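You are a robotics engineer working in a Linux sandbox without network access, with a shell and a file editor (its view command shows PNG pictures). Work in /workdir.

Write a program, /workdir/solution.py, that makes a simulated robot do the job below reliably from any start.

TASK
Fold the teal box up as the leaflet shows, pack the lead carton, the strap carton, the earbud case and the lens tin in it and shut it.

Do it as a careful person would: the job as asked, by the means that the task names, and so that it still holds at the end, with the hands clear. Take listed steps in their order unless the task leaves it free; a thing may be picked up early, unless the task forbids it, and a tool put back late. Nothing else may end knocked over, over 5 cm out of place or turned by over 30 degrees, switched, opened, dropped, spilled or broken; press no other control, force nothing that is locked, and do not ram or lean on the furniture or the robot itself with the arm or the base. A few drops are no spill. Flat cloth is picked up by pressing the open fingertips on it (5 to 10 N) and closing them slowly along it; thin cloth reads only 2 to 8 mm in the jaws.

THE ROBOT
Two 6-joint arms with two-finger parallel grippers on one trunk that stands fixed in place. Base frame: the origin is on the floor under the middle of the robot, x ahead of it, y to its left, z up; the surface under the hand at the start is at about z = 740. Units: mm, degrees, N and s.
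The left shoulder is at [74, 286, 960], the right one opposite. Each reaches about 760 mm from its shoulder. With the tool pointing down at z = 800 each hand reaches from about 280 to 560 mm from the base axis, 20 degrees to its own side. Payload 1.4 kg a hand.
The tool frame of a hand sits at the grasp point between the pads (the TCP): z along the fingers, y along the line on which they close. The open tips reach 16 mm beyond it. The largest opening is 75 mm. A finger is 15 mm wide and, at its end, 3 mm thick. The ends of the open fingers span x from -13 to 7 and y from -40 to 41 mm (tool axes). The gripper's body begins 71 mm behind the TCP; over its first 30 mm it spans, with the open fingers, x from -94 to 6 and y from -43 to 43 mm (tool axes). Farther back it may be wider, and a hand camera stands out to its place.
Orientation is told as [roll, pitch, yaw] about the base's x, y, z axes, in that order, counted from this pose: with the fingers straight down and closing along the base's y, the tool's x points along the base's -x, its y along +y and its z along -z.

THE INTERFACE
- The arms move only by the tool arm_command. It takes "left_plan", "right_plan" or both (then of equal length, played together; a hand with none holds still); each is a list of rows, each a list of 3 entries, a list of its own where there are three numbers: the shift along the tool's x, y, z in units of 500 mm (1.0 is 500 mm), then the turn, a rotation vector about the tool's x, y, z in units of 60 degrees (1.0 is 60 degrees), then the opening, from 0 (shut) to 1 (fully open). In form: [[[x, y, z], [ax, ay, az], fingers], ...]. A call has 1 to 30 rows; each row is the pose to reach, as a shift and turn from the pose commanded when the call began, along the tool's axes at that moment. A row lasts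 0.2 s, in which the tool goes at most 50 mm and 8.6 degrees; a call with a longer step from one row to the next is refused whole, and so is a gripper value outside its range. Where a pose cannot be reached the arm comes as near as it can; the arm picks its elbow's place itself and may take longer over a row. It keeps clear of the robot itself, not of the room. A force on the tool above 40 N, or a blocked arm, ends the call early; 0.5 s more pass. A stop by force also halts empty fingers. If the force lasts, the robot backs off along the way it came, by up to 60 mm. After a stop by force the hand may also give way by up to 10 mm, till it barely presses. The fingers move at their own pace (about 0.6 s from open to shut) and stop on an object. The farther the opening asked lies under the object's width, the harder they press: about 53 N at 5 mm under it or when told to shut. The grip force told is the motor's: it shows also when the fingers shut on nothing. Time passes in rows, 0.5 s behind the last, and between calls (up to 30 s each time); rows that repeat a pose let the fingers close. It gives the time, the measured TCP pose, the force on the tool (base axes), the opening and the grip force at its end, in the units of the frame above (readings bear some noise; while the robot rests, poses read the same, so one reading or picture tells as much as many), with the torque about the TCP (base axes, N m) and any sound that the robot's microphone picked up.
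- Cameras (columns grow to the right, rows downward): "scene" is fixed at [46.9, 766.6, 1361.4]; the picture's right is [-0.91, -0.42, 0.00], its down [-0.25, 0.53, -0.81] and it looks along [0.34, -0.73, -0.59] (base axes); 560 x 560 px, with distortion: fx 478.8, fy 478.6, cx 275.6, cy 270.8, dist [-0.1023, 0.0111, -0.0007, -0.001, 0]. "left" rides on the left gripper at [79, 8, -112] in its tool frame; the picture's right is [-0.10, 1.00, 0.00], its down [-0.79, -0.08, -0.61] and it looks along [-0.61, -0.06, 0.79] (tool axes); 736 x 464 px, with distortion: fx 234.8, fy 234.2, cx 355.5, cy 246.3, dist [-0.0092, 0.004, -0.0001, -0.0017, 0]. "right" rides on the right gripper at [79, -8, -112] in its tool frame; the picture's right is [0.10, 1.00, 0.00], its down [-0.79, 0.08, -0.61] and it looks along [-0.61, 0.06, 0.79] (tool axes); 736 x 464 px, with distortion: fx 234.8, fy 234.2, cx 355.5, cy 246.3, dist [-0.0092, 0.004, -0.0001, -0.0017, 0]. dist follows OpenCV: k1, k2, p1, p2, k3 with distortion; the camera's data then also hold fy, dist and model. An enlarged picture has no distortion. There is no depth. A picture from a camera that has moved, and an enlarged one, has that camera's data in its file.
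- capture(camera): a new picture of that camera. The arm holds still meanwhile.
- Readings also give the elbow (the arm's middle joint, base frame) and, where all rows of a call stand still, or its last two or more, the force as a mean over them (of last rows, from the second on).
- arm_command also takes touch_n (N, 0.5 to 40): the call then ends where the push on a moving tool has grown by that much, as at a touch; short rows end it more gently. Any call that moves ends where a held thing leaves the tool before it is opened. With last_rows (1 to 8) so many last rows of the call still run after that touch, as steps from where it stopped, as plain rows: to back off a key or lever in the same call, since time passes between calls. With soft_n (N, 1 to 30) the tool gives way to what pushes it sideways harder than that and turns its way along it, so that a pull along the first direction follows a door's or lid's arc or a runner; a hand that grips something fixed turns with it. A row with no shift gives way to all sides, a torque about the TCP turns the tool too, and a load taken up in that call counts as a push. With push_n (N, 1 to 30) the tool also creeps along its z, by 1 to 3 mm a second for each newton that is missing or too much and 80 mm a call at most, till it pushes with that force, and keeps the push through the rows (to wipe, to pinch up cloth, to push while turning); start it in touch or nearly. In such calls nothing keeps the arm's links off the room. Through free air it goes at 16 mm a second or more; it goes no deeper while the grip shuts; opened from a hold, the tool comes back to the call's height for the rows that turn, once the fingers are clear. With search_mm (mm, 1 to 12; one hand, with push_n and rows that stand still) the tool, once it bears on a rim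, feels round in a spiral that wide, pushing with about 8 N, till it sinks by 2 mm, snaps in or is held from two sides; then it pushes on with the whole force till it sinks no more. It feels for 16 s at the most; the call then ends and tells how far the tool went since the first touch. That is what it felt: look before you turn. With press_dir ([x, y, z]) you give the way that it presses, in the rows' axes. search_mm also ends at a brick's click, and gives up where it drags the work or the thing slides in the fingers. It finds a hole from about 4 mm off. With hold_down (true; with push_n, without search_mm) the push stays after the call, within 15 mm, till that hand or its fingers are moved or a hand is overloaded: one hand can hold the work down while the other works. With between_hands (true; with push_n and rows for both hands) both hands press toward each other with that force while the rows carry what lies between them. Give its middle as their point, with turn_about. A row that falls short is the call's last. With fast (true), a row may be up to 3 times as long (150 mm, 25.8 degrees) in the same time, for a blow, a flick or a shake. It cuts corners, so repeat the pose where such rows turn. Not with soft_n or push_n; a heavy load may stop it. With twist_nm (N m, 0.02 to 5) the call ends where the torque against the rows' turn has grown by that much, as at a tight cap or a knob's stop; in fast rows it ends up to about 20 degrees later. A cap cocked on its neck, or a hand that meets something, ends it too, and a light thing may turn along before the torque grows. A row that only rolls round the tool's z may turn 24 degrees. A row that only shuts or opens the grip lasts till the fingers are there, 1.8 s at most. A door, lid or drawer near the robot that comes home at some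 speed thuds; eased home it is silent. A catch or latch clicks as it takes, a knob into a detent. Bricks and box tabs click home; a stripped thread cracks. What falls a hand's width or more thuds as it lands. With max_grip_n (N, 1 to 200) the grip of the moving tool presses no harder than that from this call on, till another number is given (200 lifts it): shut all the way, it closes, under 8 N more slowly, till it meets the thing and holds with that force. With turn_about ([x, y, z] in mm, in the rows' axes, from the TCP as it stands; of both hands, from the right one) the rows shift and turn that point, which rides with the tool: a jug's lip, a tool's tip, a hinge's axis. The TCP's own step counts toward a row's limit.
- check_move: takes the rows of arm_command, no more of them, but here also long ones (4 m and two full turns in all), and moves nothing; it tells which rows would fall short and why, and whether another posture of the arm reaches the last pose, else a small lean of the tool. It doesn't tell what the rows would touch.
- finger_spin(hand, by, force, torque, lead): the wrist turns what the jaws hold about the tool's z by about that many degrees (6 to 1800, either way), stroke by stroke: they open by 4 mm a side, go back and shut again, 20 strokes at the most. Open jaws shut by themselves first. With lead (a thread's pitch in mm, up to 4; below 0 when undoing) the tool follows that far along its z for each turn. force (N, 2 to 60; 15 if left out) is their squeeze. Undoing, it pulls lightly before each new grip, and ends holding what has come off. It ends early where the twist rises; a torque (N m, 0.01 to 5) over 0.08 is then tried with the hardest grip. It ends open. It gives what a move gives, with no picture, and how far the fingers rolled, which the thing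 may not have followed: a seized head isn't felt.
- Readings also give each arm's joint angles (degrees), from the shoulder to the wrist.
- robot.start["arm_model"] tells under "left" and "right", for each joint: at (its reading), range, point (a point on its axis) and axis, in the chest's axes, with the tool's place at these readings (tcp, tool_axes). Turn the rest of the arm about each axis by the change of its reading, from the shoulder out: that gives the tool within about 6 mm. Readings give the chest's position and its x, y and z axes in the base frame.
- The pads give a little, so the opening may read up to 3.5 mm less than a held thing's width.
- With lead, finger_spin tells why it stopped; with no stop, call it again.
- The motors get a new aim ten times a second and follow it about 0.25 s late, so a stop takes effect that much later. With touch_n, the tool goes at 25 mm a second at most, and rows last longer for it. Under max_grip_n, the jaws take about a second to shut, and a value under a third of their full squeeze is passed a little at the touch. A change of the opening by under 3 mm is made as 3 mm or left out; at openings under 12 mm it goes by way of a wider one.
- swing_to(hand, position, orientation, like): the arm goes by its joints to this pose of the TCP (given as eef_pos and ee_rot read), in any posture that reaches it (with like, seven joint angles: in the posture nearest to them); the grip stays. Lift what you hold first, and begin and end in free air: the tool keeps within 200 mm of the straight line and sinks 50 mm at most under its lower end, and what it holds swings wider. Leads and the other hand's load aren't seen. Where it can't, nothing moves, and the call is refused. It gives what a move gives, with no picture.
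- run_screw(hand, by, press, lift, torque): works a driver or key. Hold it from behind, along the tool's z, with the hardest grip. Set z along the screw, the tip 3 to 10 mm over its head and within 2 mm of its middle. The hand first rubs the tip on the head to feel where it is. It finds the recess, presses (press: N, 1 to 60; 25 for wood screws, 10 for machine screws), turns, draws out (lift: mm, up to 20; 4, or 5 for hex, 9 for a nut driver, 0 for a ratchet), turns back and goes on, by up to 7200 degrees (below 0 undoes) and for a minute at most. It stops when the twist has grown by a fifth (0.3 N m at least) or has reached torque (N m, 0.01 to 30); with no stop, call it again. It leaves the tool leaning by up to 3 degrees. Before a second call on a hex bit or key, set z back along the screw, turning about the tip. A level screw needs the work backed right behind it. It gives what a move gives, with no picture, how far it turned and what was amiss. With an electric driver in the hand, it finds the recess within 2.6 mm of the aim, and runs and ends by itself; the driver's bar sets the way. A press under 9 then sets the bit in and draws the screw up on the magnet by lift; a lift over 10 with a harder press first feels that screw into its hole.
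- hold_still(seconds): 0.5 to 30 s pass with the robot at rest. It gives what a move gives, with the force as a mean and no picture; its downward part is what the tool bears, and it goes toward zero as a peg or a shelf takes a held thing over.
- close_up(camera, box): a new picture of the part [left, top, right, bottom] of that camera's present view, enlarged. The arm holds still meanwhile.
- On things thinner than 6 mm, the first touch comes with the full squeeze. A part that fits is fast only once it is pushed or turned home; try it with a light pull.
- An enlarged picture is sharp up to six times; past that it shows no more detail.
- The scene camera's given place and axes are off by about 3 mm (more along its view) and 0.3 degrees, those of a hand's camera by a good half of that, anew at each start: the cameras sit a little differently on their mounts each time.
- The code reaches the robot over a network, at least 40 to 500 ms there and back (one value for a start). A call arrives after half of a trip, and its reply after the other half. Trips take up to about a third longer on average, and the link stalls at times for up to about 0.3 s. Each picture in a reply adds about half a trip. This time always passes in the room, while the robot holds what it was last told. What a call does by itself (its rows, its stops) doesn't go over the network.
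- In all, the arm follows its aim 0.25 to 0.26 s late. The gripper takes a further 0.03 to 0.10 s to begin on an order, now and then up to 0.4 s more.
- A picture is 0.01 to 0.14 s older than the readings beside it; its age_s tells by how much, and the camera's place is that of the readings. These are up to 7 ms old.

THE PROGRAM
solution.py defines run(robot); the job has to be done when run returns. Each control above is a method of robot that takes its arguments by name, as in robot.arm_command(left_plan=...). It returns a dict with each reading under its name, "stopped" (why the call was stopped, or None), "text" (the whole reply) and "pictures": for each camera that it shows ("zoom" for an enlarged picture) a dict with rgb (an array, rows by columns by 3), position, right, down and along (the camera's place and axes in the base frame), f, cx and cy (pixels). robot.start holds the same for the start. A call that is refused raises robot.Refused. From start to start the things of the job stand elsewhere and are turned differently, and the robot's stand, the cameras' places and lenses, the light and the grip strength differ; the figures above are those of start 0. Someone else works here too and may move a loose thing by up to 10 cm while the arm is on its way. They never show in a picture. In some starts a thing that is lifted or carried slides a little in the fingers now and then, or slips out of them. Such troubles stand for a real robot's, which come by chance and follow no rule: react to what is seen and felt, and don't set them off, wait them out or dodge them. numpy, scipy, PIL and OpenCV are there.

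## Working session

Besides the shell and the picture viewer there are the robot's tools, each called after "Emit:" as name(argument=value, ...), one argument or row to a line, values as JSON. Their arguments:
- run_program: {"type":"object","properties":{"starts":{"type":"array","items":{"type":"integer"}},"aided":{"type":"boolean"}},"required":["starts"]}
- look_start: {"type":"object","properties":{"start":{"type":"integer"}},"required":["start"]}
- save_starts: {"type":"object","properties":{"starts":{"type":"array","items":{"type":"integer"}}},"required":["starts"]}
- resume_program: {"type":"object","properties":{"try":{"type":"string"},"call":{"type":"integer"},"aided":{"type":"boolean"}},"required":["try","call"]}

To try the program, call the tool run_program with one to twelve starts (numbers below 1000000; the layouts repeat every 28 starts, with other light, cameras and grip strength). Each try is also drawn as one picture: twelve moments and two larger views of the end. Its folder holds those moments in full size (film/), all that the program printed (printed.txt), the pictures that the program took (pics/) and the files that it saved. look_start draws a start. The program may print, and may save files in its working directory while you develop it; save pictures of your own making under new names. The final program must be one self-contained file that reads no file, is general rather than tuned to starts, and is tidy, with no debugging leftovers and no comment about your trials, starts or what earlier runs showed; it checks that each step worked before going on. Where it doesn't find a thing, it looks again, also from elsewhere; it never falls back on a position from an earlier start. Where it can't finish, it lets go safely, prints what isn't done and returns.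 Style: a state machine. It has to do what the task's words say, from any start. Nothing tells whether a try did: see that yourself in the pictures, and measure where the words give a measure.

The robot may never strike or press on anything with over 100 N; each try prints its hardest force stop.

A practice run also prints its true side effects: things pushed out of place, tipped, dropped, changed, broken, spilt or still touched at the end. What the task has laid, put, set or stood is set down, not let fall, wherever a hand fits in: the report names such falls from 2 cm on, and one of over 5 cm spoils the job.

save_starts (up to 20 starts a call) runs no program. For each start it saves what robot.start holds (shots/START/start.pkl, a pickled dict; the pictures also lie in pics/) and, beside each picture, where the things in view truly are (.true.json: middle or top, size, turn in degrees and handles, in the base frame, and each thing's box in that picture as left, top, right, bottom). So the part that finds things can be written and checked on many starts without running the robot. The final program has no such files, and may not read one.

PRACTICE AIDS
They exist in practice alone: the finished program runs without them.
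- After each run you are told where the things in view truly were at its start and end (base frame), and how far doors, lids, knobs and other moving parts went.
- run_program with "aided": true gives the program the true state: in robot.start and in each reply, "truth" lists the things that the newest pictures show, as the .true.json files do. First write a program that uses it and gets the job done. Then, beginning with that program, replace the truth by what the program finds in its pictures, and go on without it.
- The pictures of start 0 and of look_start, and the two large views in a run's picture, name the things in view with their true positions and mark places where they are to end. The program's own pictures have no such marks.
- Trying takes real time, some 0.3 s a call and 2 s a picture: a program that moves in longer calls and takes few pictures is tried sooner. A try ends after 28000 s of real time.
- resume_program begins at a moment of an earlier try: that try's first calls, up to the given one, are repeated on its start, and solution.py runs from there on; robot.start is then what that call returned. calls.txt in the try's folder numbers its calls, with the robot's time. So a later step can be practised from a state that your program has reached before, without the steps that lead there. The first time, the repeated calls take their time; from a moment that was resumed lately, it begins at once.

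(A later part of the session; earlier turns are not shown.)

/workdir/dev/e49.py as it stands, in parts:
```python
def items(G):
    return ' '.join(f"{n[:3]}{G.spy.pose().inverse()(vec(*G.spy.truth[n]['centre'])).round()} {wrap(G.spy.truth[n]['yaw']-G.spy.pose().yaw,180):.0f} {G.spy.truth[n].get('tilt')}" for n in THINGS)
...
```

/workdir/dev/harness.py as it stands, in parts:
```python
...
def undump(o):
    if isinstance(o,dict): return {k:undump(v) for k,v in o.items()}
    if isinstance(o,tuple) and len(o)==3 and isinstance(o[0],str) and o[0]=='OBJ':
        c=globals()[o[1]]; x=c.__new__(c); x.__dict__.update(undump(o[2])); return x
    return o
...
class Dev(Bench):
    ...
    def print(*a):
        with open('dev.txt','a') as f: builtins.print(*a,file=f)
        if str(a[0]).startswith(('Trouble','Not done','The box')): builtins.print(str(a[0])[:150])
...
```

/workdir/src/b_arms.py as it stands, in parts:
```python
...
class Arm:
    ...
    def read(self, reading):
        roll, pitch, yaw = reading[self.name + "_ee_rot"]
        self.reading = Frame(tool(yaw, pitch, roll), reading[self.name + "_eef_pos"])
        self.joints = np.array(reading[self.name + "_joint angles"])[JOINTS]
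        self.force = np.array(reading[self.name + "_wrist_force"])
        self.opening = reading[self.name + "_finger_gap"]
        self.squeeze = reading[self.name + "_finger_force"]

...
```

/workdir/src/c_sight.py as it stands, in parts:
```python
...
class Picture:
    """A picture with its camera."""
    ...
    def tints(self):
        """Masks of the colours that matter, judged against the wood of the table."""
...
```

```bash
cd /workdir && cat src/f_things* && cat dev/harness.py dev/mk.py dev/o.py dev/l.sh dev/fits.py dev/ed.py dev/load.py
```

```text
# ------------------------------------------------------------------ packing

TABLE = Frame.on_table(500, -140, 0)      # the part of the table that the right hand works on
TABLE_REACH = (340, 380)
PLACES = {"lead carton": (42, -26), "strap carton": (-42, -29), "earbud case": (-42, 28), "lens tin": (42, 33)}
BITE = 3.0                                # height of the fingertips over a thing's foot
ELBOW_ROOM = 22.0                         # kept free between the box and a thing
VIEWPOINTS = ((380, -260), (440, -80), (330, -420))


def recognise(picture, names, floor, reach):
    """Poses for those of the named things that the picture shows."""
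    seen = sorted(((sighting.likeness, name, sighting.pose) for name in names
                   for sighting in sightings(picture, THINGS[name], floor, reach)), key=lambda entry: -entry[0])
    found = {}
    for likeness, name, pose in seen:
        if likeness > 0.75 and name not in found and all(apart(pose, other)[0] > 25 for other in found.values()):
            found[name] = pose
    note("seen", *[f"{name[:4]} {likeness:.2f}" for likeness, name, _ in seen if likeness > 0.6])
    return found


def survey(bench):
    """Find the things on the table with the scene camera; returns the picture."""
    picture = bench.overview(TABLE.t, (260, 280, 60))
    bench.things = recognise(picture, [name for name in THINGS if name not in bench.packed], TABLE, TABLE_REACH)
    return picture


def search(bench, name):
    """Look for a thing with the right hand's camera, from several places."""
    for place in VIEWPOINTS:
        found = recognise(bench.view_from(bench.right, *place), set(THINGS) - bench.packed, TABLE, TABLE_REACH)
        bench.things = {**found, **bench.things}
        if name in found:
            return
    raise Trouble(f"the {name} is nowhere to be seen")


def sight(bench, arm, name):
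    """Find a thing in a picture of the hand, close to where it is thought to be."""
    picture, floor = bench.arms.picture(arm.name), bench.things[name]
    seen = [sighting for sighting in sightings(picture, THINGS[name], floor, (120, 120)) if apart(sighting.pose, floor)[0] < 24]
    pose, likeness = max(seen, key=lambda sighting: sighting.likeness, default=(None, 0))
    note("sight", name, likeness * 100, 0 if pose is None else pose.t - floor.t)
    if likeness < 0.7:
        raise Trouble(f"the {name} is no longer where it was")
    twisted = 0.0 if THINGS[name].round else wrap(pose.yaw - floor.yaw, 180)
    bench.things[name] = Frame(turn(W, twisted) @ floor.R, pose.t)


def astride(pose, bearing, lean, height, gap=None):
    """The way point for the fingers on both sides of a thing; the bearing tells the camera's side."""
    return At(pose(W * (height + 6 * sin(abs(lean)))), leaning(turn(W, pose.yaw + bearing) @ U, lean), gap)


def grips_for(bench, arm, name, leans):
    """The bearings and leans with which the hand reaches a thing, the best first."""
    pose = bench.things[name]
    bearings = np.arange(0, 360, 30 if THINGS[name].round else 180)
    others = [other(THINGS[key].outline) for key, other in bench.things.items() if key != name]

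    def room(bearing):
        tips = pose(np.outer((-38, 38), turn(W, bearing) @ V))
        return min([-depth_in(outline, tip) for outline in others for tip in tips] + [14])

    return [(bearing, lean) for bearing, lean in sorted(product(bearings, leans), key=lambda grip: (-room(grip[0]), leans.index(grip[1])))
            if arm.reaches(WORLD, [astride(pose, bearing, lean, height) for height in (BITE, 60)])]


def pick_up(bench, arm, name, bearing, lean):
    thing = THINGS[name]
    gap = min(OPEN, thing.width + 22)
    bench.travel(arm, bench.in_box(astride(bench.things[name], bearing, lean, 70, OPEN)))
    sight(bench, arm, name)
    bench.arms.move(WORLD, {arm: [astride(bench.things[name], bearing, lean, 40, OPEN)]})
    bench.arms.settle(arm)
    sight(bench, arm, name)
    pose = bench.things[name]
    bench.arms.move(WORLD, {arm: [astride(pose, bearing, lean, height, gap) for height in (36, 30, BITE)]}, speed=8)
    if arm.tip_in(pose).t[2] - arm.aim_in(pose).t[2] > 8:
        raise Trouble(f"a finger has come down on something beside the {name}")
    bench.arms.settle(arm)
    bench.arms.move(WORLD, {arm: [At(gap=0.0)] * 6}, max_grip_n=30)
    note("picked", arm.opening, arm.squeeze)
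    if abs(arm.opening + 1 - thing.width) > 4:
        raise Trouble(f"the {name} is not properly in the hand")
    bench.arms.move(WORLD, {arm: [astride(pose, bearing, lean, 35)]}, speed=10)


def set_down(bench, arm, name, pose, bearing, lean):
    """Lower the held thing to a pose, given in the box's frame, and let it go."""
    bench.move(arm, astride(pose, bearing, lean, max(bench.tip(arm)[2] - 8, 28)), astride(pose, bearing, lean, 28), speed=10)
    bench.arms.settle(arm)
    bench.move(arm, astride(pose, bearing, lean, BITE), speed=6)
    bench.move(arm, *[At(gap=THINGS[name].width + 9.0)] * 3, max_grip_n=200)
    bench.move(arm, astride(pose, bearing, lean, 70), speed=12)
    bench.things[name] = bench.box @ pose


def work_area(bench):
    """Points around all of the table that the box still needs."""
    now = card_outlines(bench.angles)
    flat = turning(bench) + [stance(bench, name) for name in BLANK_STANCES if not bench.back_set]
    return np.concatenate([bench.box(np.concatenate(now))] + [pose(BLANK) for pose in flat]
                          + [stance(bench, name)(now[0]) for name in STANCES if name not in BLANK_STANCES])


def clearance(area, name, pose):
    return -max(depth_in(area, point) for point in pose(THINGS[name].outline[::2]))


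def free_table(bench, picture, name):
    """A map of the table with a cell for each millimetre: 1 where nothing lies but the named thing."""
    shift = vec(*TABLE_REACH, 0) - TABLE.t
    free = np.uint8(picture.from_above(TABLE, TABLE_REACH)(picture.tints()["wood"]))
    free = cv2.morphologyEx(free, cv2.MORPH_CLOSE, np.ones((4, 4)))
    for key, pose in bench.things.items():
        top = pose(THINGS[key].outline * 1.3 + W * THINGS[key].height)
        behind = top + (top - picture.camera.t) * THINGS[key].height / (picture.camera.t - top)[:, 2:]
        free[filled(free.shape, hull_of(np.r_[top, behind] + shift))] = 1
    for key, pose in bench.things.items():
        if key != name:
            free[filled(free.shape, hull_of(pose(THINGS[key].outline * 1.1) + shift))] = 0
    return free


def read_map(table, points):
    cells = (np.asarray(points) - TABLE.t)[..., :2] + TABLE_REACH
    return Picture.sample(table, cells)


def put_aside(bench, picture, name):
    """Bring a thing to a place where it is out of the way and easy to take."""
    arm, thing, area = bench.right, THINGS[name], work_area(bench)
    grips = grips_for(bench, arm, name, (10, 0, 20, 28, -10, -20))
    if not grips:
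        return rake(bench, picture, name)
    bearing, lean = grips[0]
    free = cv2.erode(free_table(bench, picture, name), np.ones((thing.width + 44, thing.length + 20)))
    spots = [vec(x, y, TABLE_Z) for x in np.arange(260, 580, 8) for y in np.arange(-150, -500, -8)]
    for spot in sorted((spot for spot in spots if read_map(free, [spot])[0]), key=lambda spot: spot[0] + abs(spot[1] + 235)):
        pose = Frame(turn(W, 180 - bearing), spot)
        if clearance(area, name, pose) > ELBOW_ROOM + 12 and arm.reaches(
                WORLD, [astride(pose, bearing, own, height) for own in (lean, 14) for height in (BITE, 70)]):
            pick_up(bench, arm, name, bearing, lean)
            bench.arms.move(WORLD, {arm: [astride(pose, bearing, lean, 38)]}, speed=25)
            return set_down(bench, arm, name, bench.box.inverse() @ pose, bearing, lean)
    raise Trouble(f"there is no room for the {name}")


def rake(bench, picture, name):
    """Draw a thing towards the arm over free table, with the fingertips on its top."""
    arm, start, height = bench.right, bench.things[name].t, THINGS[name].height
    shoulder = arm.chain.points[0] * (1, 1, 0) + W * TABLE_Z
    outward = unit(start - shoulder)
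    room = cv2.distanceTransform(free_table(bench, picture, name), cv2.DIST_L2, 3)
    needed = min(read_map(room, [start])[0] - 3, 44)

    def merit(pull):
        radius, end_room = np.linalg.norm(start + pull - shoulder), read_map(room, [start + pull])[0]
        return -max(radius, 450) + 3 * min(end_room, 60) - 0.1 * np.linalg.norm(pull)

    pulls = [turn(W, bearing) @ outward * length for bearing in range(70, 291, 10) for length in range(30, 300, 15)]
    pull = max((pull for pull in pulls if read_map(room, start + np.outer(np.linspace(0, 1, 30), pull)).min() > needed),
               key=merit, default=None)
    if pull is None or merit(pull) < merit(ZERO) + 20:
        others = {apart(pose, Frame(t=start - outward * 60))[0]: key for key, pose in bench.things.items() if key != name}
        if not others or not grips_for(bench, arm, others[min(others)], (10, 0, 20, 28, -10, -20)):
            raise Trouble(f"the {name} cannot be drawn into reach")
        return put_aside(bench, picture, others[min(others)])

    def way(slope, spot):
        R = leaning(-outward, 0) @ turn(V, slope - 90)
        top = spot + W * (height + 6 * cos(slope))
        return [At(top - outward * 50 + W * 60, R, 20.0), At(top - outward * 15 + W * 25, R), At(top, R), At(top + pull, R)]

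    slope = bench.choose(arm, lambda slope: list(map(bench.in_box, way(slope, start))), (70, 60, 50, 42, 34, 26, 20))
    note("rake", name, slope, pull)
    bench.travel(arm, bench.in_box(way(slope, start)[0]))
    sight(bench, arm, name)
    bench.arms.move(WORLD, {arm: way(slope, bench.things[name].t)[1:2]})
    sight(bench, arm, name)
    _, over, on, end = way(slope, bench.things[name].t)
    bench.arms.move(WORLD, {arm: [over._replace(tip=on.tip + W * 12), on, At(push=-W * 6), end, At(push=ZERO)]}, speed=8)
    bench.rise(arm, 80)


def clear_way(bench):
    """Take the things off the part of the table that the box needs."""
    for _ in range(10):
        picture, area = survey(bench), work_area(bench)
        in_the_way = [name for name, pose in bench.things.items() if clearance(area, name, pose) < ELBOW_ROOM]
        if not in_the_way:
            return
        put_aside(bench, picture, min(in_the_way, key=lambda name: np.linalg.norm(bench.things[name].t - bench.right.chain.points[0])))
    raise Trouble("the things do not get out of the box's way")


def place_for(name, bearing):
    return Frame(turn(W, heading(NEAR) - bearing), (*PLACES[name], CARD))


def take_stock(bench):
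    """See which things lie in the box, with the right hand's camera."""
    arm = bench.right
    bench.travel(arm, bench.drawn_in(arm, At(vec(0, 0, 100), leaning(NEAR, 5), OPEN)), 100)
    bench.look(arm)
    floor = bench.box @ Frame(t=W * CARD)
    found = recognise(bench.arms.picture(arm.name), THINGS, floor, (125, 110))
    bench.packed = {name for name, pose in found.items() if (np.abs(floor.inverse()(pose.t)) < (85, 65, 1)).all()}


def pack_one(bench, name):
    """Put a thing in the box, or else where that can be done from."""
    arm, picture = bench.right, survey(bench)
    if name not in bench.things:
        search(bench, name)
    for bearing, lean in grips_for(bench, arm, name, (8, 14, 20, 0)):
        place = place_for(name, bearing)
        if arm.reaches(bench.box, [astride(place, bearing, lean, height) for height in (BITE, 80)]):
            pick_up(bench, arm, name, bearing, lean)
            bench.travel(arm, astride(place, bearing, lean, 74), 74)
            bench.look(arm)
            set_down(bench, arm, name, place, bearing, lean)
            return take_stock(bench)
    put_aside(bench, picture, name)


def pack(bench):
    stand_tray(bench)
    take_stock(bench)
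    for _ in range(12):
        missing = [name for name in THINGS if name not in bench.packed]
        if not missing:
            return
        pack_one(bench, missing[0])
    raise Trouble("not all things are in the box")
import pickle,io
np.set_printoptions(precision=1,suppress=True,linewidth=160)
TN={'front':'front wall','top':'wall top','inner':'inner wall','back':'back wall','flap':'lid flap','left wing':'left lid wing','right wing':'right lid wing'}
def tname(n): return 'teal box '+TN.get(n,n)
def short(n): return ''.join(w[0] for w in n.split()).upper() if ' ' in n else n
def fmt(a,lim=1.5): return ' '.join(f'{short(k)}={v:.0f}' for k,v in a.items() if abs(v)>lim)
def jerr(h,r):
    try: a=getattr(DEV,h); q=np.array(r[h+'_joint angles'])[JOINTS]; return f'q={q.round().astype(int)} e={q-a.aim}'
    except NameError: return ''
class Spy:
    """counts calls and keeps the truth"""
    def __init__(s,robot,n=0):
        s.robot=robot; s.start=robot.start; s.Refused=robot.Refused; s.n=n; s.truth={}; s.last=robot.start; s.clock=0; s.note(robot.start)
    def note(s,r):
        if r.get('truth'):
            s.fresh={t['name']:t for t in r['truth']}; s.truth.update(s.fresh)
    def __getattr__(s,k):
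        def f(**a):
            r=getattr(s.robot,k)(**a); s.n+=1; s.last=r; s.clock=r.get('clock',s.clock); s.note(r); s.log(k,a,r); return r
        return f
    def log(s,k,a,r):
        if k!='arm_command': return
        with open('log.txt','a') as f:
            for h in HANDS:
                if h+'_plan' in a: f.write(f"{s.n} {h[0]} n={len(a[h+'_plan'])} p={r[h+'_eef_pos']} r={r[h+'_ee_rot']} F={r[h+'_wrist_force']} g={r[h+'_finger_gap']},{r[h+'_finger_force']} {jerr(h,r)} {r['stopped'] or ''} {[l for l in r['text'].splitlines() if 'sound' in l or 'heard' in l] or ''}\n")
    def angles(s): return {n:s.truth.get(tname(n),{}).get('now',0.) for n in HINGES}
    def seen(s): return {n:s.fresh[tname(n)]['now'] for n in HINGES if tname(n) in s.fresh}
    def pose(s):
        b=s.truth['teal box']; return Frame.on_table(*b['centre'][:2],b['yaw'])
def dump(o):
    if isinstance(o,dict): return {k:dump(v) for k,v in o.items()}
    if type(o).__name__ in('Frame','Arm','Chain'): return ('OBJ',type(o).__name__,dump(o.__dict__))
    return o
def undump(o):
    if isinstance(o,dict): return {k:undump(v) for k,v in o.items()}
    if isinstance(o,tuple) and len(o)==3 and isinstance(o[0],str) and o[0]=='OBJ':
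        c=globals()[o[1]]; x=c.__new__(c); x.__dict__.update(undump(o[2])); return x
    return o
def draw(picture,pose,angles,name=None):
    im=cv2.resize(((picture.rgb[...,::-1]/255.)**.8*255).astype(np.uint8),None,fx=2,fy=2,interpolation=cv2.INTER_CUBIC)
    rim=visible_rim(picture,panel_frames(pose,angles)); o=find_edges(picture,rim,2)
    for p,d in zip(rim.pixels,o): cv2.circle(im,tuple(np.round((p*2+.5)*8).astype(int)),12,(0,255,255) if abs(d)<1.2 else (0,0,255),-1,cv2.LINE_AA,3)
    if name: cv2.imwrite(name,im)
    return im
def note(*a): print('    ',*[np.round(x,1) if not isinstance(x,str) else x for x in a])
class Dev(Bench):
    def __init__(s,robot):
        if STATE:
            d=undump(pickle.loads(STATE)); spy=Spy(robot,d.pop('n')); spy.truth={**d.pop('truth'),**spy.truth}
            s.arms=Arms.__new__(Arms); s.arms.robot=spy; s.__dict__.update(d); s.arms.left,s.arms.right=s.left,s.right; s.left.chain.low[2]=s.right.chain.low[2]=30; s.arms.clicks=d.get('clicks',0); s.arms.scene_correction=d['scene_correction']; s.__dict__.setdefault('things',{}); s.__dict__.setdefault('packed',set()); s.__dict__.setdefault('edge',195); s.scene=Picture(dict(s.scene,rgb=np.zeros((560,560,3),np.uint8))); s.scene.camera=s.arms.scene_correction@s.scene.camera
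        else:
            spy=Spy(robot); Bench.__init__(s,spy); 
        s.spy=spy; global DEV; DEV=s
    def mark(s,name=''):
        d={k:v for k,v in s.__dict__.items() if k not in('spy','arms')}; d['scene']={k:v for k,v in s.scene.data.items() if k!='rgb'}
        pickle.dump(dump(dict(d,n=s.spy.n,truth=s.spy.truth,clicks=s.arms.clicks,scene_correction=s.arms.scene_correction,state=name)),open(f'state_{s.spy.n}.pkl','wb')); print(f'== {name} [{s.spy.n}] t={s.spy.clock:.0f}')
    def tell(s):
        b=s.spy.truth.get('teal box')
        return f"{fmt({k:v for k,v in s.spy.seen().items() if k in SHOWN})} {np.array(b['centre']).astype(int)} {b['yaw']} {b.get('tilt') or ''}" if b else ''
    def look(s,arm,ranges={},**k):
        global measure_box
        real=measure_box; box={}
        def spy(P,*a):
            f=real(P,*a); box['f']=f; draw(P,f.pose,f.angles,f'fit_{s.spy.n:03d}.jpg')
            pickle.dump(dump(dict(data=P.data,camera=P.camera,pose=a[0],angles=a[1],ranges=a[2],truth=s.spy.angles(),fresh=s.spy.seen())),open(f'look_{s.spy.n:03d}.pkl','wb')); return f
        measure_box=spy
        try: return Bench.look(s,arm,ranges,**k)
        finally:
            measure_box=real; f=box.get('f')
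            if f and (ranges or VERBOSE or f.share<.55): print(f'[{s.spy.n}] {arm.name[0]} {f.matched} {f.share:.2f}',fmt({n:f.angles[n] for n in ranges},-1),'| true',fmt({k:v for k,v in s.spy.seen().items() if k in ranges},-1) if f.share>=.55 else s.tell())
    def locate(s,ranges={}):
        global measure_box
        real=measure_box; box={}
        def spy(P,*a):
            f=real(P,*a); box['f']=f; draw(P,f.pose,f.angles,f'fit_{s.spy.n:03d}.jpg')
            pickle.dump(dump(dict(data=P.data,camera=P.camera,pose=a[0],angles=a[1],ranges=a[2],truth=s.spy.angles(),fresh=s.spy.seen())),open(f'look_{s.spy.n:03d}.pkl','wb')); return f
        measure_box=spy
        try: return Bench.locate(s,ranges)
        finally:
            measure_box=real; f=box.get('f')
            if f and s.spy.truth:
                T=s.spy.pose(); e=(s.arms.scene_correction.inverse()(s.box.t)-T.t)[:2]; ey=wrap(s.box.yaw-T.yaw); wrong={k:v-s.angles[k] for k,v in s.spy.seen().items()}
                print(f'[{s.spy.n}] S {f.share:.2f}',s.box.t[:2].astype(int),round(s.box.yaw),'err',e.round(),round(ey),fmt({n:f.angles[n] for n in ranges},-1),'| off',fmt(wrong,7))
    def peek(s,say='',arm=None):
        s.arms.picture((arm or s.left).name); print(f'[{s.spy.n}]',say,s.tell())
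    def zoom(s,say='',p=(0,0,30),size=380):
        P=s.scene; q=s.box(vec(*p)); c=P.project(q[None])[0]
        h=max(47,size/2*P.focal[0]/P.camera.inverse()(q)[2]); c=np.clip(c,h,560-h)
        s.arms.picture('scene',[c[0]-h,c[1]-h,c[0]+h,c[1]+h]); print(f'[{s.spy.n}]',say,s.tell())
    def stepwise(s,on=True):
        real=Bench.move
        def move(arm,*way,**o):
            for at in way: real(s,arm,at,**o); s.show(arm)
        s.move=move if on else real.__get__(s)
    def show(s,arm,say=''):
        a,b=arm.tip_in(s.box),arm.aim_in(s.box)
        print(f'   {say} {arm.name[0]} tip',a.t,'err',a.t-b.t,'F',s.box.R.T@arm.force,'gap',arm.opening)
VERBOSE=False; SHOWN=HINGES
_init=Picture.__init__
def _keep(s,data): _init(s,data); s.data=data
Picture.__init__=_keep
def quiet():
    global print
    import builtins
    def print(*a):
        with open('dev.txt','a') as f: builtins.print(*a,file=f)
        if str(a[0]).startswith(('Trouble','Not done','The box')): builtins.print(str(a[0])[:150])
def full(robot,first='find the box',last=None):
    quiet()
    G=Dev(robot)
    if STATE: first=first or G.state
    def wrap_(name,st):
        def act(b): b.mark(name); st.action(b)
        return st._replace(action=act)
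    for k in STATES: STATES[k]=wrap_(k,STATES[k])
    while last and list(STATES)[-1]!=last: STATES.popitem()
    carry_out(G,first); G.mark('end'); return G
import sys,glob
st=None
if len(sys.argv)>2:
    st=open(glob.glob(f'runs/{int(sys.argv[2]):03d}_*/state_{sys.argv[3]}.pkl')[0],'rb').read()
src='\n\n\n'.join(open(f).read().strip('\n') for f in sorted(glob.glob('src/[a-y]_*.py')))+f'\nSTATE={st!r}\n'+open('dev/harness.py').read()+open(f'dev/{sys.argv[1]}.py').read()
open('solution.py','w').write(src)
"""python3 dev/o.py try start [from-state-substring] [n lines]"""
import sys,glob
d=glob.glob(f'/workdir/runs/{int(sys.argv[1]):03d}_start{sys.argv[2]}')[0]
L=open(d+'/dev.txt').read().splitlines()
if len(sys.argv)>3 and sys.argv[3]: L=L[next((i for i,l in enumerate(L) if sys.argv[3] in l),0):]
if len(sys.argv)>4: L=L[:int(sys.argv[4])]
print('\n'.join(l[:170] for l in L if not l.startswith(('     seen','     sight'))))
# l.sh try start from to
awk -v a=$3 -v b=$4 '$1>=a && $1<=b' runs/$1_start$2/log.txt | sed 's/, /,/g; s/ e=\[[^]]*\]//; s/(the readings.*//' | cut -c1-170
import sys,glob,cv2,numpy as np
ims=[]
for a in sys.argv[1:]:
    t,s,n=a.split(':'); im=cv2.imread(f'runs/{int(t):03d}_start{s}/fit_{int(n):03d}.jpg'); H=330
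    im=cv2.resize(im,(int(im.shape[1]*H/im.shape[0]),H),interpolation=cv2.INTER_AREA); cv2.putText(im,a,(4,16),0,.55,(0,255,255),2); ims.append(im)
rows=[[]]
for im in ims:
    if sum(i.shape[1] for i in rows[-1])+im.shape[1]>1600: rows.append([])
    rows[-1].append(im)
rows=[np.hstack(r) for r in rows]; W=max(r.shape[1] for r in rows)
cv2.imwrite('tmp/a.png',np.vstack([np.pad(r,((0,0),(0,W-r.shape[1]),(0,0))) for r in rows]))
def sub(p,*pairs):
    p='/workdir/'+p; s=open(p).read()
    for a,b in pairs:
        assert a in s,(p,a)
        s=s.replace(a,b)
    open(p,'w').write(s)
def cut(p,a,b,new):
    p='/workdir/'+p; s=open(p).read(); i=s.index(a); j=s.index(b,i+1) if b else len(s)
    open(p,'w').write(s[:i]+new+s[j:])
import glob,pickle,json,sys
for f in sorted(glob.glob('/workdir/src/[a-y]_*.py')): exec(compile(open(f).read(),f,'exec'))
STATE=None
exec(compile(open('/workdir/dev/harness.py').read(),'harness','exec'))
def state(tr,n):
    d=undump(pickle.load(open(glob.glob(f'/workdir/runs/{tr:03d}_*/state_{n}.pkl')[0],'rb')))
    G=Bench.__new__(Bench); G.__dict__.update(d); return G
```

```bash
cd /workdir && for s in 24 19 4; do echo "=== $s"; grep -n -E "sight|Trouble|==|seen" runs/108_start$s/dev.txt | cut -c1-140 | head -70; done; ls runs/108_start24/ | head -30; ls runs/108_start24/pics | head
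```

```text
=== 24
1:== find the box [0] t=0
8:== fold the near side wall [34] t=73
9:     seen earb 0.99 stra 0.97 lead 0.97 lens 0.94 lens 0.77 earb 0.71
10:     sight lens tin 97.7 [-0.3 -7.7  0. ]
11:     sight lens tin 97.8 [-0.9 -0.5  0. ]
13:     seen earb 0.99 lead 0.97 stra 0.96 lens 0.94 lens 0.77 earb 0.71
14:     sight lead carton 46.0 [-3.2 -2.4  0. ]
15:Trouble in 'fold the near side wall': the lead carton is no longer where it was.
17:== fold the near side wall [67] t=139
18:     seen earb 0.99 lead 0.97 stra 0.97 lens 0.94 lens 0.77 earb 0.71 lead 0.60
19:     sight lead carton 48.2 [-4.5  0.9  0. ]
20:Trouble in 'fold the near side wall': the lead carton is no longer where it was.
22:== fold the near side wall [80] t=169
23:     seen earb 0.99 lead 0.97 stra 0.96 lens 0.94 lens 0.77 earb 0.71
24:     sight lead carton 47.7 [-0.7 -9.1  0. ]
25:Trouble in 'fold the near side wall': the lead carton is no longer where it was.
27:== fold the near side wall [93] t=200
28:     seen earb 0.99 lead 0.97 stra 0.96 lens 0.94 lens 0.77 earb 0.71 earb 0.63 lead 0.60
29:     sight lead carton 46.1 [ -1.3 -10.8   0. ]
30:Trouble in 'fold the near side wall': the lead carton is no longer where it was.
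32:== fold the near side wall [106] t=228
33:     seen earb 0.99 stra 0.97 lead 0.97 lens 0.94 lens 0.77 earb 0.70 lead 0.60
34:     sight lead carton 48.6 [-2.3 -1.9  0. ]
35:Trouble in 'fold the near side wall': the lead carton is no longer where it was.
37:== fold the near side wall [119] t=258
38:     seen earb 0.99 lead 0.97 stra 0.97 lens 0.94 lens 0.77 earb 0.71 lead 0.60
39:     sight lead carton 46.0 [-2.2 -4.2  0. ]
40:Trouble in 'fold the near side wall': the lead carton is no longer where it was.
42:== fold the near side wall [132] t=287
43:     seen earb 0.99 lead 0.97 stra 0.97 lens 0.95 lens 0.77 earb 0.71
44:     sight lead carton 45.4 [  3.6 -15.3   0. ]
45:Trouble in 'fold the near side wall': the lead carton is no longer where it was.
48:== end [145] t=319
=== 19
1:== find the box [0] t=0
8:== fold the near side wall [34] t=76
9:     seen earb 0.98 lead 0.97 lens 0.97 stra 0.96 lens 0.78 earb 0.72 lead 0.66
10:     sight lead carton 95.9 [-0.2  0.5  0. ]
11:     sight lead carton 96.6 [1.7 0.7 0. ]
13:     seen earb 0.98 lead 0.97 stra 0.97 lens 0.96 lens 0.78 earb 0.71 lead 0.66
14:     sight lens tin 92.4 [ 4.6 -3.2  0. ]
15:     sight lens tin 88.4 [-2.4  0.6  0. ]
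17:Trouble in 'fold the near side wall': a move ended early: stopped in row 5 (right hand): the held thing left the tool; the commanded pose
19:== fold the near side wall [74] t=156
20:     seen earb 0.98 lead 0.97 lens 0.96 stra 0.95 lens 0.78 earb 0.72 lead 0.65
21:     sight lens tin 94.9 [ 1.8 -2.8  0. ]
22:     sight lens tin 93.4 [0.1 0.2 0. ]
24:     seen earb 0.98 lead 0.97 stra 0.96 lens 0.95 lens 0.78 earb 0.72 lead 0.65
26:     sight earbud case 98.4 [3.8 0.7 0. ]
27:     sight earbud case 98.2 [1.5 0.7 0. ]
28:     seen earb 0.99 lead 0.97 stra 0.97 lens 0.96 lens 0.78 earb 0.72 lead 0.65
29:     sight earbud case 96.0 [ 0.8 -0.5  0. ]
30:     sight earbud case 63.3 [-9.8  9.1  0. ]
31:Trouble in 'fold the near side wall': the earbud case is no longer where it was.
33:== fold the near side wall [121] t=262
34:     seen earb 0.99 lead 0.98 lens 0.96 stra 0.95 lens 0.78 earb 0.72 lead 0.65
35:     sight earbud case 95.7 [ 0.8 -0.4  0. ]
36:     sight earbud case 64.3 [-9.7  5.6  0. ]
37:Trouble in 'fold the near side wall': the earbud case is no longer where it was.
39:== fold the near side wall [138] t=298
40:     seen earb 0.98 lead 0.98 stra 0.96 lens 0.96 lens 0.78 earb 0.72 lead 0.66
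41:     sight earbud case 44.3 [-5.2  5.5  0. ]
42:Trouble in 'fold the near side wall': the earbud case is no longer where it was.
44:== fold the near side wall [152] t=330
45:     seen earb 0.99 lead 0.97 stra 0.95 lens 0.95 lens 0.78 earb 0.72 lead 0.65
46:     sight earbud case 0 0
47:Trouble in 'fold the near side wall': the earbud case is no longer where it was.
49:== fold the near side wall [166] t=363
50:     seen earb 0.99 lead 0.97 stra 0.97 lens 0.96 lens 0.78 earb 0.72 lead 0.65
51:     sight earbud case 44.0 [-6.5  7.5  0. ]
52:Trouble in 'fold the near side wall': the earbud case is no longer where it was.
54:== fold the near side wall [180] t=396
55:     seen earb 0.99 lead 0.97 stra 0.96 lens 0.96 lens 0.78 earb 0.72 lead 0.65
56:     sight earbud case 48.6 [ 0.8 -0.5  0. ]
57:Trouble in 'fold the near side wall': the earbud case is no longer where it was.
60:== end [194] t=430
=== 4
1:== find the box [0] t=0
8:== fold the near side wall [34] t=74
9:     seen earb 0.98 lead 0.97 lens 0.97 stra 0.95 lens 0.75 earb 0.72 stra 0.64
10:     sight earbud case 97.8 [-2.  -1.3  0. ]
11:     sight earbud case 97.1 [0.4 0.1 0. ]
13:     seen earb 0.99 lens 0.97 lead 0.97 stra 0.95 lens 0.75 earb 0.72 stra 0.60
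14:     sight lead carton 97.5 [1.2 2.2 0. ]
15:     sight lead carton 96.4 [0.1 0.5 0. ]
17:     seen earb 0.99 lens 0.97 lead 0.97 stra 0.95 lens 0.75 earb 0.72 stra 0.62
18:     sight strap carton 72.0 [ 0.6 10.4  0. ]
19:     sight strap carton 0 0
20:Trouble in 'fold the near side wall': the strap carton is no longer where it was.
22:== fold the near side wall [89] t=181
23:     seen earb 0.99 lens 0.97 lead 0.96 stra 0.96 lens 0.75 earb 0.72 stra 0.67
24:     sight strap carton 51.5 [1.9 8.7 0. ]
25:Trouble in 'fold the near side wall': the strap carton is no longer where it was.
27:== fold the near side wall [102] t=211
28:     seen earb 0.99 lens 0.97 lead 0.97 stra 0.95 lens 0.75 earb 0.72 stra 0.63
29:     sight strap carton 73.8 [ 0.2 10.2  0. ]
30:     sight strap carton 69.5 [-2.8  3.2  0. ]
31:Trouble in 'fold the near side wall': the strap carton is no longer where it was.
33:== fold the near side wall [118] t=244
34:     seen earb 0.99 lens 0.97 lead 0.97 stra 0.95 lens 0.75 earb 0.72 stra 0.65
35:     sight strap carton 75.3 [ 0.3 10.1  0. ]
36:     sight strap carton 71.8 [-2.4  2.8  0. ]
38:     seen earb 0.99 stra 0.99 lens 0.98 lead 0.96 lens 0.75 earb 0.72 stra 0.64
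40:     sight lens tin 98.1 [ 6.  -0.8  0. ]
41:     sight lens tin 98.7 [3.2 2.2 0. ]
42:     seen earb 0.99 stra 0.99 lens 0.98 lead 0.97 lens 0.75 earb 0.73 stra 0.66
43:     sight lens tin 98.2 [-0.2 -2.1  0. ]
44:     sight lens tin 97.7 [0.5 0.2 0. ]
46:     seen earb 0.99 lens 0.98 lead 0.97 stra 0.96 lens 0.75 earb 0.73 stra 0.71
54:== fold the far side wall [218] t=479
55:     seen earb 0.99 lens 0.98 stra 0.98 lead 0.97 lens 0.75 earb 0.72
58:Trouble in 'fold the far side wall': a move ended early: stopped in row 16 (left hand): the force on the tool passed its limit at 40 N (t
60:== fold the far side wall [256] t=563
61:     seen earb 0.99 lens 0.98 stra 0.98 lead 0.97 lens 0.75 earb 0.73
65:== turn the near back ear in [276] t=622
66:     seen earb 0.99 lens 0.98 stra 0.97 lead 0.96 lens 0.75 earb 0.73 stra 0.68
70:== turn the far back ear in [316] t=722
71:     seen earb 0.99 lens 0.98 lead 0.97 stra 0.96 lens 0.75 earb 0.73 stra 0.62
74:== turn the near front ear in [342] t=789
75:     seen earb 0.99 lens 0.98 lead 0.97 stra 0.96 lens 0.75 earb 0.73 stra 0.64
79:Trouble in 'turn the near front ear in': the right hand does not see the box as expected.
81:== turn the near front ear in [390] t=899
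82:     seen earb 0.99 lens 0.98 lead 0.97 stra 0.96 lens 0.75 earb 0.73 stra 0.65
85:== turn the far front ear in [414] t=962
86:     seen earb 0.99 lens 0.98 stra 0.98 lead 0.97 lens 0.75 earb 0.73 stra 0.67
89:== fold the front wall [441] t=1033
90:     seen earb 0.99 lens 0.98 stra 0.98 lead 0.96 lens 0.75 earb 0.73 stra 0.63
107:== lock the front wall [553] t=1299
108:     seen earb 0.99 lens 0.98 lead 0.98 stra 0.97 lens 0.75 earb 0.73 stra 0.65
111:Trouble in 'lock the front wall': a move ended early: stopped in row 7 (right hand): the force on the tool passed its limit at 40 N (the
113:== lock the front wall [597] t=1402
114:     seen earb 0.99 lens 0.98 stra 0.98 lead 0.96 lens 0.75 earb 0.73
119:== crease the back wall [625] t=1481
120:     seen earb 0.99 lens 0.98 lead 0.97 stra 0.96 lens 0.75 earb 0.73 stra 0.62
122:== raise the back wall [640] t=1532
123:     seen earb 0.99 lens 0.98 stra 0.98 lead 0.96 lens 0.75 earb 0.73 stra 0.64
125:== fold the near wing [664] t=1596
126:     seen earb 0.99 lens 0.98 stra 0.98 lead 0.97 lens 0.74 earb 0.73 stra 0.69
129:== fold the far wing [690] t=1663
130:     seen earb 0.99 lens 0.98 stra 0.98 lead 0.96 lens 0.75 earb 0.73 stra 0.66
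133:== fold the flap [716] t=1736
134:     seen earb 0.99 lens 0.98 stra 0.98 lead 0.96 lens 0.75 earb 0.73 stra 0.63
136:== fold the flap [742] t=1805
137:     seen earb 0.98 lens 0.98 stra 0.98 lead 0.97 lens 0.75 earb 0.73 stra 0.65
138:Trouble in 'fold the flap': the left hand has not got the card between its pads.
140:== pack the things [767] t=1860
141:     seen
calls.txt
dev.txt
film
film.png
fit_004.jpg
fit_030.jpg
fit_032.jpg
fit_034.jpg
fit_067.jpg
fit_080.jpg
fit_093.jpg
fit_106.jpg
fit_119.jpg
fit_132.jpg
fit_145.jpg
log.txt
look_004.pkl
look_030.pkl
look_032.pkl
look_034.pkl
look_067.pkl
look_080.pkl
look_093.pkl
look_106.pkl
look_119.pkl
look_132.pkl
look_145.pkl
pics
printed.txt
solution.py
000_left.json
000_left.png
000_right.json
000_right.png
000_scene.json
000_scene.png
005_scene.json
005_scene.png
006_zoom.json
006_zoom.png
```

```bash
cd /workdir && ls runs/108_start24/pics | sed -n '40,75p' | tr '\n' ' '; cat runs/108_start24/pics/152_right.json; echo; python3 - <<'E'
exec(open('dev/load.py').read())
d=undump(pickle.load(open('runs/108_start24/state_132.pkl','rb')))
print({k:(v.t,v.yaw) for k,v in d['things'].items()})
print([ (k,v.get('centre'),v.get('yaw')) for k,v in d['truth'].items() if 'box' not in k])
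E
```

```text
043_scene.png 044_zoom.json 044_zoom.png 045_zoom.json 045_zoom.png 050_right.json 050_right.png 054_right.json 054_right.png 071_zoom.json 071_zoom.png 075_right.json 075_right.png 085_scene.json 085_scene.png 086_zoom.json 086_zoom.png 087_zoom.json 087_zoom.png 092_right.json 092_right.png 101_scene.json 101_scene.png 102_zoom.json 102_zoom.png 103_zoom.json 103_zoom.png 107_right.json 107_right.png 116_scene.json 116_scene.png 117_zoom.json 117_zoom.png 118_zoom.json 118_zoom.png 122_right.json {"position": [302.8, -38.2, 924.1], "right": [-0.9277, -0.3665, -0.0707], "down": [-0.2902, 0.5888, 0.7544], "along": [-0.2348, 0.7204, -0.6526], "f": 234.8, "cx": 355.5, "cy": 246.3, "fy": 234.2, "dist": [-0.0092, 0.004, -0.0001, -0.0017, 0], "model": "radial", "age_s": 0.051}
{'earbud case': (array([479.8,  34.5, 740. ]), np.float64(-10.0)), 'lead carton': (array([259.5,  46.1, 740. ]), np.float64(107.5)), 'strap carton': (array([356.3,  15.2, 740. ]), np.float64(12.5)), 'lens tin': (array([ 292.6, -229.5,  740. ]), np.float64(65.0))}
[('lead carton', [277.0, 42.0, 750.0], 108.0), ('strap carton', [373.0, 11.0, 748.0], -166.0), ('earbud case', [499.0, 28.0, 750.0], -11.0), ('lens tin', [309.0, -242.0, 749.0], 19.0), ('yellow lead', [337.0, -335.0, 742.0], None), ('large yellow plug', [458.0, -359.0, 744.0], -90.0), ('small red plug', [457.0, -421.0, 744.0], -90.0), ('small yellow plug', [457.0, -311.0, 744.0], -90.0), ('pocket power bank', [573.0, -475.0, 771.0], -90.0), ('desk charger', [573.0, -610.0, 775.0], -90.0), ('leaflet', [675.0, 243.0, 873.0], -96.0)]
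```

```bash
cd /workdir && cat > dev/t48.py <<'E'
exec(open('dev/load.py').read())
def pic(run,n,cam='right'):
    d=json.load(open(f'runs/{run}/pics/{n:03d}_{cam}.json')); d['rgb']=cv2.imread(f'runs/{run}/pics/{n:03d}_{cam}.png')[...,::-1].copy(); return Picture(d)
if __name__=='__main__':
    rows=[]
    for run,n in [a.split(':') for a in sys.argv[1:]]:
        P=pic(run,int(n)); t=P.tints()
        m=np.zeros_like(P.rgb)
        for k,c in (('wood',(90,60,30)),('robot',(0,0,160)),('pale',(255,255,255)),('yellow',(255,255,0)),('pink',(255,0,255))): m[t[k]]=c
        rows.append(np.hstack([P.rgb,m])[...,::-1])
    cv2.imwrite('tmp/a.png',np.vstack(rows))
E
ls runs/108_start4/pics | grep right.png | head -12 | tr '\n' ' '; ls runs/108_start19/pics | grep right.png | tail -9| tr '\n' ' '; python3 dev/t48.py 108_start24:152 108_start19:217 108_start4:100
```

```text
000_right.png 025_right.png 027_right.png 030_right.png 032_right.png 035_right.png 049_right.png 052_right.png 074_right.png 077_right.png 097_right.png 100_right.png 124_right.png 135_right.png 138_right.png 154_right.png 157_right.png 173_right.png 188_right.png 202_right.png 217_right.png 
```

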